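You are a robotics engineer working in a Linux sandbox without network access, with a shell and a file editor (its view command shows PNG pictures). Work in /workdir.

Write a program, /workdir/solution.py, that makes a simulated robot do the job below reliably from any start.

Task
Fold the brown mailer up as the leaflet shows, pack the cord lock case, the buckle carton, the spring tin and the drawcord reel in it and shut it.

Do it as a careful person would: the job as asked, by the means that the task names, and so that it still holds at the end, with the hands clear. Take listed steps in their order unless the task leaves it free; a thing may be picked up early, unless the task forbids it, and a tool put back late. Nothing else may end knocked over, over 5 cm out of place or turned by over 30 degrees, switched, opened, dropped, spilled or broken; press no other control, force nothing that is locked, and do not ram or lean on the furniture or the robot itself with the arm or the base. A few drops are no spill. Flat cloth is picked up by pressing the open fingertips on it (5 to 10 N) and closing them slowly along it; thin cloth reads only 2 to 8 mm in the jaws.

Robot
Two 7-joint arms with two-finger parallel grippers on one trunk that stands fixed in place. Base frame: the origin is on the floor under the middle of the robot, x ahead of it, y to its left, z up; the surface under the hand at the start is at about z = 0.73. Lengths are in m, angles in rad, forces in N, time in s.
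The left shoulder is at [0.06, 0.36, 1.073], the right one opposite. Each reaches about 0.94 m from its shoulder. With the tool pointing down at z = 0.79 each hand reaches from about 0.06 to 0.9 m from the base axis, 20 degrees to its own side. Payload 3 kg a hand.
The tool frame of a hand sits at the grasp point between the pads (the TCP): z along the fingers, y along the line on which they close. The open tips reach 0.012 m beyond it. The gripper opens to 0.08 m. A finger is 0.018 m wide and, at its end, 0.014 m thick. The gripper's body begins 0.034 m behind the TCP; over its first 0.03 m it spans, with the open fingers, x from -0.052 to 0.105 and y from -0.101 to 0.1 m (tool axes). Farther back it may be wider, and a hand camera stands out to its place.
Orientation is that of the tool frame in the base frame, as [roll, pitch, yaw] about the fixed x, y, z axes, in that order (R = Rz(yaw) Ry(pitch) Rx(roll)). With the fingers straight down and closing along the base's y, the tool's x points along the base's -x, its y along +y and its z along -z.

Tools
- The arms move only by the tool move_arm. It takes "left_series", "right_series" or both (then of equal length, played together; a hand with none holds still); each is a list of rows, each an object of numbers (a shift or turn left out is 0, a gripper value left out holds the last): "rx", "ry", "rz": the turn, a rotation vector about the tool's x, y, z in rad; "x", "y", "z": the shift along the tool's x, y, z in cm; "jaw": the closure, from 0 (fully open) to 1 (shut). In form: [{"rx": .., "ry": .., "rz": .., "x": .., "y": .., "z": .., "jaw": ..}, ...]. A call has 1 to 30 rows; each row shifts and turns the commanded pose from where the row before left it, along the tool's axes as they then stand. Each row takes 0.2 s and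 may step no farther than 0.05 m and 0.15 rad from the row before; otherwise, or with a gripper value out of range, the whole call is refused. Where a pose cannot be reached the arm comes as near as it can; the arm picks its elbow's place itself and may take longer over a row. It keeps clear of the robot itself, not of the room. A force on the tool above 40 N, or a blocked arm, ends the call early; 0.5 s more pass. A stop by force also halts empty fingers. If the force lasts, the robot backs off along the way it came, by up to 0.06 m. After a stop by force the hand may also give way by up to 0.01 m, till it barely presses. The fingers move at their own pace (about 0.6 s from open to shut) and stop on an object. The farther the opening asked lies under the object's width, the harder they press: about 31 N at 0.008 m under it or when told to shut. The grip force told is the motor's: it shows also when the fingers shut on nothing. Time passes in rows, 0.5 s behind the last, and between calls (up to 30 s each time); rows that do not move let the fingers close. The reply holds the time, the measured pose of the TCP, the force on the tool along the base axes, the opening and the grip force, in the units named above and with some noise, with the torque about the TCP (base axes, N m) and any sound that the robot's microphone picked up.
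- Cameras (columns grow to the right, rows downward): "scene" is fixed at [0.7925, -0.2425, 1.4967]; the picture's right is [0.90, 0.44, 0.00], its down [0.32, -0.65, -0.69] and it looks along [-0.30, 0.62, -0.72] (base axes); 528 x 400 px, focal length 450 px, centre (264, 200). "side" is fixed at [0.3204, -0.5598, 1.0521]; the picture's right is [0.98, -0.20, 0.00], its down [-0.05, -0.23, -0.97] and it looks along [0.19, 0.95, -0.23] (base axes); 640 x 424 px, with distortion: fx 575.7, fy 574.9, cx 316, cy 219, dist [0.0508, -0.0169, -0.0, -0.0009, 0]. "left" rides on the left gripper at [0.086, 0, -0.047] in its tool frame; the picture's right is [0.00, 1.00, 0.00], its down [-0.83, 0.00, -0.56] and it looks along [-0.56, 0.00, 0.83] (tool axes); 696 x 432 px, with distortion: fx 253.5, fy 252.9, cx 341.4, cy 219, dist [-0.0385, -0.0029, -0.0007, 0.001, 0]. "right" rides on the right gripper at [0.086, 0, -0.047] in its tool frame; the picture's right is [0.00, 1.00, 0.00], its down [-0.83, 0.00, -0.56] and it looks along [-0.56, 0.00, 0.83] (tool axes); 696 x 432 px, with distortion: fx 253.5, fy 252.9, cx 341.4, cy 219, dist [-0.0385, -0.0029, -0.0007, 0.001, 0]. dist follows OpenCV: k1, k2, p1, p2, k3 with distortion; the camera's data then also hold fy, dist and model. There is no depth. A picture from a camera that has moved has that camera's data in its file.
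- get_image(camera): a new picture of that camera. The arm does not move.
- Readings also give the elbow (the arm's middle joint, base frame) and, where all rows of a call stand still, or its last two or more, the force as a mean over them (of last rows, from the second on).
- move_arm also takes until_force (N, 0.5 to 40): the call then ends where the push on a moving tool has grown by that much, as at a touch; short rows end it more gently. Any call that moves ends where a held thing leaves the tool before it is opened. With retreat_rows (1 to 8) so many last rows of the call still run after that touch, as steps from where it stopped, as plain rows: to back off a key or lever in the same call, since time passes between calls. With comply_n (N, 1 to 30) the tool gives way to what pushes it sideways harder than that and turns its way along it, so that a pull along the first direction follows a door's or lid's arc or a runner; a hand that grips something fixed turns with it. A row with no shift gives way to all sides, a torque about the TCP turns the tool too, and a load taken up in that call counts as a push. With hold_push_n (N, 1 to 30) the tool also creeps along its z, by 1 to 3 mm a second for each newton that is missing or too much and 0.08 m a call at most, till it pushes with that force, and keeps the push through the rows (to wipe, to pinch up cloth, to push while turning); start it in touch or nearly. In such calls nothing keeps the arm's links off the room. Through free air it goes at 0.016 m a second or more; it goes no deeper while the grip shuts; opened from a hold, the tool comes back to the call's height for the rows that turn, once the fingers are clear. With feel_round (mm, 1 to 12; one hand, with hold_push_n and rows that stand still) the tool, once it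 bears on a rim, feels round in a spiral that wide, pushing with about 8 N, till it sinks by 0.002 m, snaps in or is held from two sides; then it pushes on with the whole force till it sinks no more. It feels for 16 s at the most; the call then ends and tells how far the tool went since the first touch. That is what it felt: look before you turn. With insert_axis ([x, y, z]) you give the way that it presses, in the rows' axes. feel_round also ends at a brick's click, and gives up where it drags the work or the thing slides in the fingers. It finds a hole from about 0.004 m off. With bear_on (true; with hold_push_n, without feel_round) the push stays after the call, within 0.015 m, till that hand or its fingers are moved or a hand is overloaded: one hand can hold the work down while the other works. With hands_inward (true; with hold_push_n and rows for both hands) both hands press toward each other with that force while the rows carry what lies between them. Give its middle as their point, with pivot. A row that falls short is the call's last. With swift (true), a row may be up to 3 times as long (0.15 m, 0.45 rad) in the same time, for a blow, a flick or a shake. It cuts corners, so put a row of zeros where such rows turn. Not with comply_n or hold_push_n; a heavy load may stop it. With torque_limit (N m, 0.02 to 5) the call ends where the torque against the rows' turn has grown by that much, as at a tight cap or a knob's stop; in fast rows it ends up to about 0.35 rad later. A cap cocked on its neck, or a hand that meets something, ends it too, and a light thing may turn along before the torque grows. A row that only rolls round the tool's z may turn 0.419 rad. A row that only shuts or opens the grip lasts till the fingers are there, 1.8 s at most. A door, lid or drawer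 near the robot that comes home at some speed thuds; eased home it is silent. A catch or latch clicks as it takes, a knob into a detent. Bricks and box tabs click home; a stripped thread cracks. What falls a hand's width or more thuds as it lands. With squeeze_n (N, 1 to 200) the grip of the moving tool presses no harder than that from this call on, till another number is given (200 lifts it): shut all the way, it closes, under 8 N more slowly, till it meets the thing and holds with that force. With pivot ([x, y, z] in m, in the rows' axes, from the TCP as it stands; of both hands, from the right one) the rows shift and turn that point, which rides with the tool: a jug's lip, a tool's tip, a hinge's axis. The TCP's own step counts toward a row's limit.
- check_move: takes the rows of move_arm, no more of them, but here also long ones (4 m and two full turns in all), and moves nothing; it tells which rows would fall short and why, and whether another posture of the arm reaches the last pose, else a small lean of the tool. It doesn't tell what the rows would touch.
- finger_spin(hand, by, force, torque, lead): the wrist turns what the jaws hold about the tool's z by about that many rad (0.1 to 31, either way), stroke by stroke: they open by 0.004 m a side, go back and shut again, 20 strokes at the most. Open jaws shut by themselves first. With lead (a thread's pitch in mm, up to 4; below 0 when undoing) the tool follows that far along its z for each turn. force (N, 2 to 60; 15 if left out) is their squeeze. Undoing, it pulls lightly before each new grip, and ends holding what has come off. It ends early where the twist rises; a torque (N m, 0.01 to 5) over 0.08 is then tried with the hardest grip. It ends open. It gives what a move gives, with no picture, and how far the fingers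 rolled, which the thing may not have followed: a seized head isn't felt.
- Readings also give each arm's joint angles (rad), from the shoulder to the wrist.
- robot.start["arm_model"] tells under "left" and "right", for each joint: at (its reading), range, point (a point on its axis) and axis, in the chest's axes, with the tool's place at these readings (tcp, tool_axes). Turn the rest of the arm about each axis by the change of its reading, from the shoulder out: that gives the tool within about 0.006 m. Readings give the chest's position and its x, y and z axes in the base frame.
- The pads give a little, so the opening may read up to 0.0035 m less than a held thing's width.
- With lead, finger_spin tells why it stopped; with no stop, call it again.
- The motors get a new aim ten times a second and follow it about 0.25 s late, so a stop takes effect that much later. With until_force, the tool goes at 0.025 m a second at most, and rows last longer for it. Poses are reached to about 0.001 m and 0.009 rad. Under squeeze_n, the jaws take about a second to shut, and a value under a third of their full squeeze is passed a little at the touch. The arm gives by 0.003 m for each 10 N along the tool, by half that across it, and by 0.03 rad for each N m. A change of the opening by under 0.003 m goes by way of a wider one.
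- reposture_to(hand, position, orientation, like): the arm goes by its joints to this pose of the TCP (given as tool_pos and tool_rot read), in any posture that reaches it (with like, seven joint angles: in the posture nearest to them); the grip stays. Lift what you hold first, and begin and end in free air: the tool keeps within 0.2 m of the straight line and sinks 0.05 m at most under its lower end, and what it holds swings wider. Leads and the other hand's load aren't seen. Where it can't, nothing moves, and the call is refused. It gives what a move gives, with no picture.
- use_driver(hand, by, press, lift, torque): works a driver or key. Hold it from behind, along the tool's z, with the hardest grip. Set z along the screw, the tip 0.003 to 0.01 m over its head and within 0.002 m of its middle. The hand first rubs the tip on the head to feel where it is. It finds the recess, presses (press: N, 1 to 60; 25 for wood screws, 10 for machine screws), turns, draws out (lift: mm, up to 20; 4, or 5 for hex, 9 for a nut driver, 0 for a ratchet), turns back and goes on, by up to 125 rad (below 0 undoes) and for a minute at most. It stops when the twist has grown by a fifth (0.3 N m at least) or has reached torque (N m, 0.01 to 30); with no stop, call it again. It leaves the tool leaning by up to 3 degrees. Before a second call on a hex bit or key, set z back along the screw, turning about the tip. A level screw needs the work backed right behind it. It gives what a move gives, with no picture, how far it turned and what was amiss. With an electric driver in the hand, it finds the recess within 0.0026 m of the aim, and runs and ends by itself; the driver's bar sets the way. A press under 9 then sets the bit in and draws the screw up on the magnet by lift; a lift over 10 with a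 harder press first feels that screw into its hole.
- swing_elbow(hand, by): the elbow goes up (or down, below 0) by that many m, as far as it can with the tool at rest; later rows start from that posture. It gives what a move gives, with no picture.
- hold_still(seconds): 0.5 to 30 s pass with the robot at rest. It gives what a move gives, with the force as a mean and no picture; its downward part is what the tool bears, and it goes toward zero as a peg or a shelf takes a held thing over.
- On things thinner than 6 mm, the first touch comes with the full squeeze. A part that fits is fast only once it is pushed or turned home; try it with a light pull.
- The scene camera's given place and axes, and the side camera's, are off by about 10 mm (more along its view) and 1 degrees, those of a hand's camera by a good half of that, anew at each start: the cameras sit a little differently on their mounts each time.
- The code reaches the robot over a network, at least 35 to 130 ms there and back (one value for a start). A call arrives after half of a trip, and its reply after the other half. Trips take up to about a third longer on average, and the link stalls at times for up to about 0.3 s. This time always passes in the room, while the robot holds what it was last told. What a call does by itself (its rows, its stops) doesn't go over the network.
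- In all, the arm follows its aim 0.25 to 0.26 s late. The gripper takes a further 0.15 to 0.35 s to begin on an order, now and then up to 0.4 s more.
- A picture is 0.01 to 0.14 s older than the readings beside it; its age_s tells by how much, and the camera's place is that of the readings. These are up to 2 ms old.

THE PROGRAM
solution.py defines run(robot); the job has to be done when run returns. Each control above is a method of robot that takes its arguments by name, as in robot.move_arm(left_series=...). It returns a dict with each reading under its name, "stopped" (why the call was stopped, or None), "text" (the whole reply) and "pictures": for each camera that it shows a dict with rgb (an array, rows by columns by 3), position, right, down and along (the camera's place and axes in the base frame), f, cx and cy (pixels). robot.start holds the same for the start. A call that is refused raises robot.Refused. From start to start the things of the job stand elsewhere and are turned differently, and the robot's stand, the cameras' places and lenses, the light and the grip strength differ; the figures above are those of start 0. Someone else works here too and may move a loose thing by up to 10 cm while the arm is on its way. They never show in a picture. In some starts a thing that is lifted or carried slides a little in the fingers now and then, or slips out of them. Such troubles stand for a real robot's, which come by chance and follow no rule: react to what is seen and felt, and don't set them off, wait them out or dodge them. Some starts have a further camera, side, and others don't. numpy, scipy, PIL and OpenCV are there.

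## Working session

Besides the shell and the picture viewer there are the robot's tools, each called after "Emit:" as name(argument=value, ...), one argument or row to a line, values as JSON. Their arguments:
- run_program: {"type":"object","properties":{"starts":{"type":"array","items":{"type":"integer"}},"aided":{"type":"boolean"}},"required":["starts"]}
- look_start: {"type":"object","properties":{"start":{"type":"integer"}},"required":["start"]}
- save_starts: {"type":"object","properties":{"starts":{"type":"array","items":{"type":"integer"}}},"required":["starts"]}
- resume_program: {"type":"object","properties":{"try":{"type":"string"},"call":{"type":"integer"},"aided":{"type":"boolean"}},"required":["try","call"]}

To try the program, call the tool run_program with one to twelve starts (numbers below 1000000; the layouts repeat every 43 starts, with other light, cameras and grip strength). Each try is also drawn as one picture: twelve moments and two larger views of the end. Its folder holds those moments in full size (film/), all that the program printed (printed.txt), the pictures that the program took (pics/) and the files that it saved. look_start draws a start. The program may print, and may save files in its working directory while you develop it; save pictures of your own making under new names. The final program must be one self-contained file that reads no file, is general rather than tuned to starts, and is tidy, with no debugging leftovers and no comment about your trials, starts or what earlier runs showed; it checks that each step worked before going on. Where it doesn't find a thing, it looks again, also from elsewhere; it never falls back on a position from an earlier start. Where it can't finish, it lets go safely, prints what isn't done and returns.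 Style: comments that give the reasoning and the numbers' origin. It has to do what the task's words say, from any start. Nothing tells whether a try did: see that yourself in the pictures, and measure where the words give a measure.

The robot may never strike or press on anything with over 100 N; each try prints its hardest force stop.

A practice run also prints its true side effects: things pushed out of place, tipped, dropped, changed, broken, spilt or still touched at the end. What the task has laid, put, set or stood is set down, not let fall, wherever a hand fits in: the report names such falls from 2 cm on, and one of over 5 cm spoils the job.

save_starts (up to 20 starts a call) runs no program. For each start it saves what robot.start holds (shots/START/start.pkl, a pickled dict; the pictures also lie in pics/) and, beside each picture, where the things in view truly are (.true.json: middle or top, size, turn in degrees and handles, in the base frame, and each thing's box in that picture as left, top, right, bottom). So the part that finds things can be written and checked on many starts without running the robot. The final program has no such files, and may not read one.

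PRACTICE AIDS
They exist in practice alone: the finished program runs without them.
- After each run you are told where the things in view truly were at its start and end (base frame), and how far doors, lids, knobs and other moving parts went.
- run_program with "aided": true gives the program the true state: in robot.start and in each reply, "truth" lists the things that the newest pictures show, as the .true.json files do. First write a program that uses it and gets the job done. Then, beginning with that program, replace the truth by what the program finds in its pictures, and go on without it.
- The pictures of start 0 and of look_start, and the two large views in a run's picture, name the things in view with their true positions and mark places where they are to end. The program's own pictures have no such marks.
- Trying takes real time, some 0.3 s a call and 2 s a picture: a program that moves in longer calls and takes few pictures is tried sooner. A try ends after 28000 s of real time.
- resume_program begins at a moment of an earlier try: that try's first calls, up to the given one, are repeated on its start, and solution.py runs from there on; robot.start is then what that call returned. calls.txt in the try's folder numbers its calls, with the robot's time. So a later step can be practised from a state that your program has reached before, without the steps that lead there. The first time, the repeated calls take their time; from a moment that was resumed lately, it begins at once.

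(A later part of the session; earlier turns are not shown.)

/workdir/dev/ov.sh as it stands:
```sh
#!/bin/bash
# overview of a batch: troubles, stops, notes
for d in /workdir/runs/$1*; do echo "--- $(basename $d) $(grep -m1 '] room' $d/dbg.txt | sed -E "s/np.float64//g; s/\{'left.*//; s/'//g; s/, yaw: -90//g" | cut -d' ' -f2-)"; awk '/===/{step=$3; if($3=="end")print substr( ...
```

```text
truly, at the start (base frame, m): brown mailer middle [0.559, 0.171, 0.731], turned 37.0 degrees; cord lock case middle [0.466, 0.496, 0.741], turned 155.0 degrees; brown mailer inside top [0.556, 0.175, 0.733], turned 37.0 degrees; buckle carton middle [0.613, 0.51, 0.74], turned -99.0 degrees; spring tin middle [0.605, 0.43, 0.74], turned 25.0 degrees; drawcord reel middle [0.83, 0.433, 0.74], turned 171.0 degrees; brown mailer front wall middle [0.61, 0.104, 0.731], turned to 0.0 degrees (shut 90.0, open 0.0); brown mailer left front ear middle [0.518, 0.036, 0.731], turned to -0.0 degrees (shut 90.0, open 0.0); brown mailer left outer wall middle [0.461, 0.097, 0.731], turned to -0.0 degrees (shut 90.0, open 0.0); brown mailer right front ear middle [0.7, 0.174, 0.731], turned to -0.0 degrees (shut 90.0, open 0.0); brown mailer left wall top middle [0.435, 0.078, 0.731], turned to 0.0 degrees (shut 90.0, open 0.0); brown mailer tuck flap middle [0.41, 0.368, 0.731], turned to -0.0 degrees (shut 90.0, open 0.0); brown mailer left inner wall middle [0.41, 0.059, 0.731], turned to 0.0 degrees (shut 90.0, open 0.0); brown mailer right outer wall middle [0.656, 0.245, 0.731], turned to -0.0 degrees (shut 90.0, open 0.0); brown mailer back wall middle [0.508, 0.239, 0.731], turned to -0.0 degrees (shut 90.0, open 0.0); brown mailer left back ear middle [0.418, 0.169, 0.731], turned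 to 0.0 degrees (shut 90.0, open 0.0)
truly, at the end (base frame, m): brown mailer middle [0.552, 0.184, 0.732], turned 29.0 degrees; cord lock case middle [0.466, 0.496, 0.741], turned 155.0 degrees; brown mailer inside top [0.55, 0.188, 0.733], turned 29.0 degrees; buckle carton middle [0.719, 0.477, 0.74], turned 180.0 degrees; spring tin middle [0.605, 0.43, 0.74], turned 25.0 degrees; drawcord reel middle [0.752, 0.369, 0.74], turned -130.0 degrees; brown mailer right back ear middle [0.611, 0.312, 0.732], turned to 0.4 degrees (shut 90.0, open 0.0); brown mailer right outer wall middle [0.659, 0.244, 0.732], turned to 0.0 degrees (shut 90.0, open 0.0); brown mailer front wall middle [0.593, 0.11, 0.732], turned to 0.2 degrees (shut 90.0, open 0.0); brown mailer back wall middle [0.511, 0.258, 0.731], turned to 0.0 degrees (shut 90.0, open 0.0); brown mailer right wall top middle [0.687, 0.259, 0.732], turned to 0.0 degrees (shut 90.0, open 0.0); brown mailer left front ear middle [0.493, 0.056, 0.732], turned to 0.0 degrees (shut 90.0, open 0.0); brown mailer right inner wall middle [0.715, 0.275, 0.732], turned to 0.0 degrees (shut 90.0, open 0.0); brown mailer right lid wing middle [0.56, 0.381, 0.732], turned to 0.3 degrees (shut 90.0, open 0.0); brown mailer right front ear middle [0.692, 0.167, 0.732], turned to 0.0 degrees (shut 90.0, open 0.0); brown mailer lid middle [0.47, 0.33, 0.732], turned to 0.0 degrees (shut 90.0, open 0.0)
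truly, parts that move: brown mailer front wall turns from 90 (shut) to 0 (open) degrees: 0 at the start, 0 to 8.3 on the way, 0.2 at the end; brown mailer left front ear turns from 90 (shut) to 0 (open) degrees: -0 at the start, -0 to -0 on the way, 0 at the end; brown mailer left outer wall turns from 90 (shut) to 0 (open) degrees: -0 at the start, -0 to -0 on the way, 0 at the end; brown mailer right front ear turns from 90 (shut) to 0 (open) degrees: -0 at the start, -0 to -0 on the way, 0 at the end; brown mailer left wall top turns from 90 (shut) to 0 (open) degrees: 0 at the start, 0 to 0 on the way, -0 at the end; brown mailer tuck flap turns from 90 (shut) to 0 (open) degrees: -0 at the start, -0 to -0 on the way, 0 at the end; brown mailer left inner wall turns from 90 (shut) to 0 (open) degrees: 0 at the start, 0 to 0 on the way, -0 at the end; brown mailer right outer wall turns from 90 (shut) to 0 (open) degrees: -0 at the start, -0 to 0.4 on the way, 0 at the end
[120] === end t=285 real 509  M(0,2,2) y-2 t0

start 36: the program ran to its end; ended at 355 s after 149 calls; force stops 0; side effects: none; picture: runs/057_start36/film.png
truly, at the start (base frame, m): brown mailer middle [0.588, 0.097, 0.731], turned -178.0 degrees; cord lock case middle [0.736, 0.363, 0.741], turned -5.0 degrees; brown mailer inside top [0.588, 0.093, 0.733], turned -178.0 degrees; buckle carton middle [0.549, 0.342, 0.74], turned -51.0 degrees; spring tin middle [0.674, 0.283, 0.74], turned 129.0 degrees; drawcord reel middle [0.654, 0.428, 0.74], turned 4.0 degrees; brown mailer right back ear middle [0.477, 0.009, 0.731], turned to 0.0 degrees (shut 90.0, open 0.0); brown mailer right outer wall middle [0.466, 0.092, 0.731], turned to -0.0 degrees (shut 90.0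, open 0.0); brown mailer right wall top middle [0.433, 0.091, 0.731], turned to 0.0 degrees (shut 90.0, open 0.0); brown mailer right inner wall middle [0.402, 0.089, 0.731], turned to 0.0 degrees (shut 90.0, open 0.0); brown mailer right lid wing middle [0.492, -0.075, 0.731], turned to 0.0 degrees (shut 90.0, open 0.0); brown mailer back wall middle [0.592, 0.012, 0.731], turned to -0.0 degrees (shut 90.0, open 0.0); brown mailer right front ear middle [0.47, 0.175, 0.731], turned to -0.0 degrees (shut 90.0, open 0.0); brown mailer lid middle [0.595, -0.07, 0.731], turned to -0.0 degrees (shut 90.0, open 0.0); brown mailer front wall middle [0.584, 0.181, 0.731], turned to 0.0 degrees (shut 90.0, open 0.0); brown mailer tuck flap middle [0.598, -0.149, 0.731], turned to -0.0 degrees (shut 90.0, open 0.0)
truly, at the end (base frame, m): brown mailer middle [0.415, 0.032, 0.732], turned -90.0 degrees; cord lock case middle [0.736, 0.363, 0.741], turned -5.0 degrees; brown mailer inside top [0.419, 0.032, 0.733], turned -90.0 degrees; buckle carton middle [0.549, 0.342, 0.74], turned -51.0 degrees; spring tin middle [0.674, 0.283, 0.74], turned 129.0 degrees; drawcord reel middle [0.654, 0.428, 0.74], turned 4.0 degrees; brown mailer tuck flap middle [0.479, 0.032, 0.883], turned to 1.1 degrees (shut 90.0, open 0.0); brown mailer lid middle [0.505, 0.032, 0.808], turned to 82.4 degrees (shut 90.0, open 0.0); brown mailer right lid wing middle [0.504, -0.071, 0.809], turned to -0.9 degrees (shut 90.0, open 0.0); brown mailer left lid wing middle [0.506, 0.135, 0.809], turned to -0.9 degrees (shut 90.0, open 0.0); brown mailer right front ear middle [0.349, -0.081, 0.757], turned to -0.0 degrees (shut 90.0, open 0.0); brown mailer right inner wall middle [0.414, -0.154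, 0.732], turned to 1.0 degrees (shut 90.0, open 0.0); brown mailer right wall top middle [0.414, -0.122, 0.732], turned to -1.0 degrees (shut 90.0, open 0.0); brown mailer right outer wall middle [0.414, -0.09, 0.732], turned to 0.1 degrees (shut 90.0, open 0.0); brown mailer right back ear middle [0.494, -0.082, 0.744], turned to 0.0 degrees (shut 90.0, open 0.0); brown mailer back wall middle [0.497, 0.032, 0.744], turned to 26.4 degrees (shut 90.0, open 0.0)
truly, parts that move: brown mailer right back ear turns from 90 (shut) to 0 (open) degrees: 0 at the start, 0 to 0 on the way, 0 at the end; brown mailer right outer wall turns from 90 (shut) to 0 (open) degrees: -0 at the start, -0.1 to 0.6 on the way, 0.1 at the end; brown mailer right wall top turns from 90 (shut) to 0 (open) degrees: 0 at the start, -1.2 to 0 on the way, -1 at the end; brown mailer right inner wall turns from 90 (shut) to 0 (open) degrees: 0 at the start, 0 to 1.3 on the way, 1 at the end; brown mailer right lid wing turns from 90 (shut) to 0 (open) degrees: 0 at the start, -0.9 to 0 on the way, -0.9 at the end; brown mailer back wall turns from 90 (shut) to 0 (open) degrees: -0 at the start, -0.1 to 46 on the way, 26.4 at the end; brown mailer right front ear turns from 90 (shut) to 0 (open) degrees: -0 at the start, -0 to -0 on the way, -0 at the end; brown mailer lid turns from 90 (shut) to 0 (open) degrees: -0 at the start, -2 to 135.1 on the way, 82.4 at the end
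[149] === end t=355 real 534 B=26 L=82 F=69? M(0,0,2) y0 t0

start 39: the program ran to its end; ended at 257 s after 110 calls; force stops 3, the hardest at 40 N; side effects: none; picture: runs/057_start39/film.png
truly, at the start (base frame, m): brown mailer middle [0.427, 0.137, 0.731], turned -32.0 degrees; cord lock case middle [0.359, 0.392, 0.741], turned -159.0 degrees; brown mailer inside top [0.429, 0.14, 0.733], turned -32.0 degrees; buckle carton middle [0.52, 0.576, 0.74], turned 30.0 degrees; spring tin middle [0.609, 0.483, 0.74], turned 53.0 degrees; drawcord reel middle [0.486, 0.461, 0.74], turned 30.0 degrees; brown mailer right outer wall middle [0.531, 0.072, 0.731], turned to -0.0 degrees (shut 90.0, open 0.0); brown mailer right front ear middle [0.481, 0.006, 0.731], turned to -0.0 degrees (shut 90.0, open 0.0); brown mailer right wall top middle [0.559, 0.055, 0.731], turned to 0.0 degrees (shut 90.0, open 0.0); brown mailer front wall middle [0.383, 0.065, 0.731], turned to 0.0 degrees (shut 90.0, open 0.0); brown mailer right inner wall middle [0.586, 0.038, 0.731], turned to 0.0 degrees (shut 90.0, open 0.0); brown mailer right back ear middle [0.568, 0.147, 0.731], turned to 0.0 degrees (shut 90.0, open 0.0); brown mailer back wall middle [0.472, 0.209, 0.731], turned to -0.0 degrees (shut 90.0, open 0.0); brown mailer left lid wing middle [0.428, 0.334, 0.731], turned to 0.0 degrees (shut 90.0, open 0.0); brown mailer right lid wing middle [0.604, 0.225, 0.731], turned to 0.0 degrees (shut 90.0, open 0.0); brown mailer left front ear middle [0.286, 0.126, 0.731], turned to -0.0 degrees (shut 90.0, open 0.0)
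truly, at the end (base frame, m): brown mailer middle [0.432, 0.14, 0.732], turned -31.0 degrees; cord lock case middle [0.379, 0.42, 0.741], turned -180.0 degrees; brown mailer inside top [0.434, 0.143, 0.733], turned -31.0 degrees; buckle carton middle [0.394, 0.526, 0.74], turned 0.0 degrees; spring tin middle [0.609, 0.483, 0.74], turned 53.0 degrees; drawcord reel middle [0.486, 0.461, 0.74], turned 30.0 degrees; brown mailer back wall middle [0.475, 0.212, 0.732], turned to 0.0 degrees (shut 90.0, open 0.0); brown mailer front wall middle [0.389, 0.067, 0.732], turned to 0.0 degrees (shut 90.0, open 0.0); brown mailer right front ear middle [0.488, 0.01, 0.732], turned to 0.0 degrees (shut 90.0, open 0.0); brown mailer left back ear middle [0.376, 0.269, 0.732], turned to 0.1 degrees (shut 90.0, open 0.0); brown mailer left outer wall middle [0.326, 0.202, 0.732], turned to 0.1 degrees (shut 90.0, open 0.0); brown mailer lid middle [0.517, 0.284, 0.732], turned to -0.0 degrees (shut 90.0, open 0.0); brown mailer left lid wing middle [0.429, 0.337, 0.732], turned to 0.0 degrees (shut 90.0, open 0.0); brown mailer left wall top middle [0.298, 0.219, 0.732], turned to -0.0 degrees (shut 90.0, open 0.0); liner ring middle [0.425, -0.165, 0.75], turned -90.0 degrees; brown mailer right outer wall middle [0.537, 0.077, 0.732], turned to 0.0 degrees (shut 90.0, open 0.0)
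truly, parts that move: brown mailer right outer wall turns from 90 (shut) to 0 (open) degrees: -0 at the start, -0 to -0 on the way, 0 at the end; brown mailer right front ear turns from 90 (shut) to 0 (open) degrees: -0 at the start, -0 to -0 on the way, 0 at the end; brown mailer right wall top turns from 90 (shut) to 0 (open) degrees: 0 at the start, 0 to 0 on the way, -0 at the end; brown mailer front wall turns from 90 (shut) to 0 (open) degrees: 0 at the start, 0 to 0.1 on the way, 0 at the end; brown mailer right inner wall turns from 90 (shut) to 0 (open) degrees: 0 at the start, 0 to 0 on the way, -0 at the end; brown mailer right back ear turns from 90 (shut) to 0 (open) degrees: 0 at the start, 0 to 0 on the way, 0 at the end; brown mailer back wall turns from 90 (shut) to 0 (open) degrees: -0 at the start, -0 to -0 on the way, 0 at the end; brown mailer left lid wing turns from 90 (shut) to 0 (open) degrees: 0 at the start, 0 to 0 on the way, 0 at the end
[110] === end t=257 real 495  M(-1,2,2) y-1 t0

start 41: the program ran to its end; ended at 388 s after 160 calls; force stops 0; side effects: none; picture: runs/057_start41/film.png
truly, at the start (base frame, m): brown mailer middle [0.464, 0.125, 0.731], turned 144.0 degrees; cord lock case middle [0.532, 0.396, 0.741], turned 33.0 degrees; brown mailer inside top [0.461, 0.121, 0.733], turned 144.0 degrees; buckle carton middle [0.669, 0.379, 0.74], turned -20.0 degrees; spring tin middle [0.634, 0.509, 0.74], turned 148.0 degrees; drawcord reel middle [0.37, 0.343, 0.74], turned 13.0 degrees; brown mailer back wall middle [0.414, 0.056, 0.731], turned to -0.0 degrees (shut 90.0, open 0.0); brown mailer left outer wall middle [0.563, 0.053, 0.731], turned to -0.0 degrees (shut 90.0, open 0.0);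 brown mailer left back ear middle [0.508, -0.01, 0.731], turned to 0.0 degrees (shut 90.0, open 0.0); brown mailer front wall middle [0.513, 0.193, 0.731], turned to 0.0 degrees (shut 90.0, open 0.0); brown mailer left wall top middle [0.589, 0.034, 0.731], turned to 0.0 degrees (shut 90.0, open 0.0); brown mailer left front ear middle [0.605, 0.126, 0.731], turned to -0.0 degrees (shut 90.0, open 0.0); brown mailer lid middle [0.366, -0.012, 0.731], turned to -0.0 degrees (shut 90.0, open 0.0); brown mailer left inner wall middle [0.615, 0.016, 0.731], turned to 0.0 degrees (shut 90.0, open 0.0); brown mailer left lid wing middle [0.449, -0.072, 0.731], turned to 0.0 degrees (shut 90.0, open 0.0); brown mailer right outer wall middle [0.364, 0.196, 0.731], turned to -0.0 degrees (shut 90.0, open 0.0)
truly, at the end (base frame, m): brown mailer middle [0.397, 0.076, 0.732], turned -90.0 degrees; cord lock case middle [0.532, 0.396, 0.741], turned 33.0 degrees; brown mailer inside top [0.401, 0.076, 0.733], turned -90.0 degrees; buckle carton middle [0.669, 0.379, 0.74], turned -20.0 degrees; spring tin middle [0.634, 0.509, 0.74], turned 148.0 degrees; drawcord reel middle [0.37, 0.343, 0.74], turned 13.0 degrees; brown mailer tuck flap middle [0.471, 0.076, 0.882], turned to 0.9 degrees (shut 90.0, open 0.0); brown mailer lid middle [0.492, 0.076, 0.805], turned to 83.0 degrees (shut 90.0, open 0.0); brown mailer right lid wing middle [0.492, -0.027, 0.806], turned to -1.2 degrees (shut 90.0, open 0.0); brown mailer left lid wing middle [0.493, 0.179, 0.806], turned to -1.2 degrees (shut 90.0, open 0.0); brown mailer right front ear middle [0.332, -0.038, 0.758], turned to 0.0 degrees (shut 90.0, open 0.0); brown mailer right inner wall middle [0.396, -0.11, 0.731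], turned to 0.8 degrees (shut 90.0, open 0.0); brown mailer right wall top middle [0.396, -0.078, 0.732], turned to -0.9 degrees (shut 90.0, open 0.0); liner ring middle [0.425, -0.215, 0.75], turned -90.0 degrees; brown mailer right outer wall middle [0.396, -0.046, 0.732], turned to 0.1 degrees (shut 90.0, open 0.0); brown mailer right back ear middle [0.477, -0.038, 0.742], turned to 1.0 degrees (shut 90.0, open 0.0)
truly, parts that move: brown mailer back wall turns from 90 (shut) to 0 (open) degrees: -0 at the start, -0.1 to 43.2 on the way, 38.7 at the end; brown mailer left outer wall turns from 90 (shut) to 0 (open) degrees: -0 at the start, -0 to 0.4 on the way, 0.2 at the end; brown mailer left back ear turns from 90 (shut) to 0 (open) degrees: 0 at the start, 0 to 0.4 on the way, 0.3 at the end; brown mailer front wall turns from 90 (shut) to 0 (open) degrees: 0 at the start, 0 to 123.6 on the way, 70.1 at the end; brown mailer left wall top turns from 90 (shut) to 0 (open) degrees: 0 at the start, 0 to 0 on the way, 0 at the end; brown mailer left front ear turns from 90 (shut) to 0 (open) degrees: -0 at the start, -0 to -0 on the way, -0 at the end; brown mailer lid turns from 90 (shut) to 0 (open) degrees: -0 at the start, -0 to 137.1 on the way, 83 at the end; brown mailer left inner wall turns from 90 (shut) to 0 (open) degrees: 0 at the start, 0 to 0 on the way, 0 at the end
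[160] === end t=388 real 591 B=39? F=70? L=83 M(1,-2,2) y0 t
```

```bash
cd /workdir; ls; wc -l src/*; dev/ov.sh 057 | head -120
```

```text
__pycache__
dev
pics
runs
shots
solution.py
src
start0
  177 src/a_geo.py
  184 src/b_see.py
  135 src/c_find.py
  351 src/d_arm.py
  203 src/e_bot.py
  220 src/f_items.py
  678 src/g_fold.py
   42 src/h_run.py
 1990 total
--- 057_start1 room 198.0 600.0 762.0 {x: 420, y: 80.0} {x: 490, y: 80.0} 
  2: raising the front wall: the front stands at 1 degrees
  2: raising the front wall: the front stands at 1 degrees
  2: raising the front wall: the front stands at 1 degrees
  2: raising the front wall: it found no way there; nothing moved
  2: Not done: raising the front wall
[99] === end t=248 real 482  M(-1,2,2) y-0 t0
--- 057_start10 room 254.0 550.0 734.0 {x: (399.0), y: 30.0} {x: 490, y: 30.0} 
  2: raising the front wall: the front stands at -1 degrees
  2: raising the front wall: the front stands at 0 degrees
  2: raising the front wall: the front stands at -0 degrees
  2: raising the front wall: the front stands at -1 degrees
  2: Not done: raising the front wall
[98] === end t=254 real 527  M(-1,3,1) y1 t0
--- 057_start15 room 402.0 602.0 880.0 {x: 457.0, y: 82.0} {x: 537.0, y: 82.0} 
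  2: raising the front wall: the front stands at 0 degrees
  2: raising the front wall: the front stands at 0 degrees
  2: raising the front wall: the front stands at 1 degrees
  2: raising the front wall: the front stands at 1 degrees
  2: Not done: raising the front wall
[120] === end t=285 real 509  M(0,2,2) y-2 t0
--- 057_start18 room 256.0 548.0 740.0 {x: (399.0), y: 28.0} {x: 490, y: 28.0} 
  2: raising the front wall: the front stands at 6 degrees
  2: [53] STOP stopped in row 3 (left hand): the force on the tool passed its limit at 40 N 
  2: raising the front wall: the front stands at 5 degrees
  2: raising the front wall: the front stands at 5 degrees
  2: raising the front wall: the front stands at 5 degrees
  2: Not done: raising the front wall
[116] === end t=282 real 558  M(-0,6,2) y2 t0
--- 057_start20 room 204.0 650.0 750.0 {x: (403.0), y: 130.0} {x: 490, y: 130.0} 
  2: raising the front wall: the front stands at -0 degrees
  2: raising the front wall: it found no way there; nothing moved
  2: raising the front wall: the front stands at -0 degrees
  2: raising the front wall: the front stands at 1 degrees
  2: Not done: raising the front wall
[104] === end t=254 real 457  M(-1,6,2) y3 t0
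--- 057_start27 room 254.0 604.0 688.0 {x: (353.0), y: 84.0} {x: (488.0), y: 84.0} 
  2: raising the front wall: the front stands at 1 degrees
  2: raising the front wall: the front stands at 0 degrees
  2: raising the front wall: the front stands at 0 degrees
  2: raising the front wall: the front stands at 1 degrees
  2: Not done: raising the front wall
[131] === end t=344 real 569  M(2,3,2) y2 t0
--- 057_start3 room 306.0 702.0 802.0 {x: 420, y: 182.0} {x: 490, y: 182.0} 
  4: raising the back wall: the back stands at 14 degrees
  4: raising the back wall: the back stands at 26 degrees
  4: raising the back wall: the back stands at 25 degrees
  4: raising the back wall: the back stands at 24 degrees
  4: Not done: raising the back wall
[179] === end t=417 real 620 L=83 B=26 F=69? M(-1,-0,2) y-1 t0
--- 057_start36 room 354.0 554.0 850.0 {x: 420, y: 34.0} {x: 490, y: 34.0} 
  2: raising the front wall: the mailer does not look as it should
  4: raising the back wall: the back stands at 15 degrees
  4: raising the back wall: the back stands at 27 degrees
  4: raising the back wall: the back stands at 26 degrees
  4: raising the back wall: the back stands at 26 degrees
  4: Not done: raising the back wall
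[149] === end t=355 real 534 B=26 L=82 F=69? M(0,0,2) y0 t0
--- 057_start39 room 206.0 650.0 728.0 {x: (393.0), y: 130.0} {x: 490, y: 130.0} 
  2: raising the front wall: the front stands at 1 degrees
  2: [69] STOP stopped in row 10 (left hand): the force on the tool passed its limit at 40 N 
  2: raising the front wall: stopped in row 10 (left hand): the force on the tool passed its limit at 40 N 
  2: [88] STOP stopped in row 10 (left hand): the force on the tool passed its limit at 40 N 
  2: raising the front wall: stopped in row 10 (left hand): the force on the tool passed its limit at 40 N 
  2: [106] STOP stopped in row 7 (right hand): the force on the tool passed its limit at 40 N 
  2: raising the front wall: stopped in row 7 (right hand): the force on the tool passed its limit at 40 N 
  2: Not done: raising the front wall
[110] === end t=257 real 495  M(-1,2,2) y-1 t0
--- 057_start4 room 354.0 550.0 810.0 {x: 420, y: 30.0} {x: 490, y: 30.0} 
  2: raising the front wall: the mailer does not look as it should
  2: [43] STOP stopped in row 2 (right hand): the force on the tool passed its limit at 40 N 
  4: raising the back wall: the back stands at 25 degrees
  4: [112] STOP stopped in row 24 (right hand): the force on the tool passed its limit at 40 N 
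  4: raising the back wall: the back stands at 24 degrees
  4: raising the back wall: the back stands at 23 degrees
  4: raising the back wall: the back stands at 53 degrees
  4: Not done: raising the back wall
[169] === end t=387 real 600 B=21 F=68? L=83 M(0,-1,2) y-0 t0
--- 057_start41 room 256.0 600.0 732.0 {x: (397.0), y: 80.0} {x: 490, y: 80.0} 
  4: raising the back wall: the back stands at 23 degrees
  4: raising the back wall: the back stands at 22 degrees
  4: raising the back wall: the back stands at 23 degrees
  4: raising the back wall: the back stands at 19 degrees
  4: Not done: raising the back wall
[160] === end t=388 real 591 B=39? F=70? L=83 M(1,-2,2) y0 t0
--- 057_start8 room 304.0 600.0 780.0 {x: 420, y: 80.0} {x: 490, y: 80.0} 
  2: raising the front wall: the front stands at 1 degrees
  2: raising the front wall: the front stands at 2 degrees
  2: raising the front wall: the front stands at 1 degrees
  2: raising the front wall: the front stands at 0 degrees
  2: Not done: raising the front wall
[108] === end t=291 real 512  M(-1,4,1) y2 t0
```

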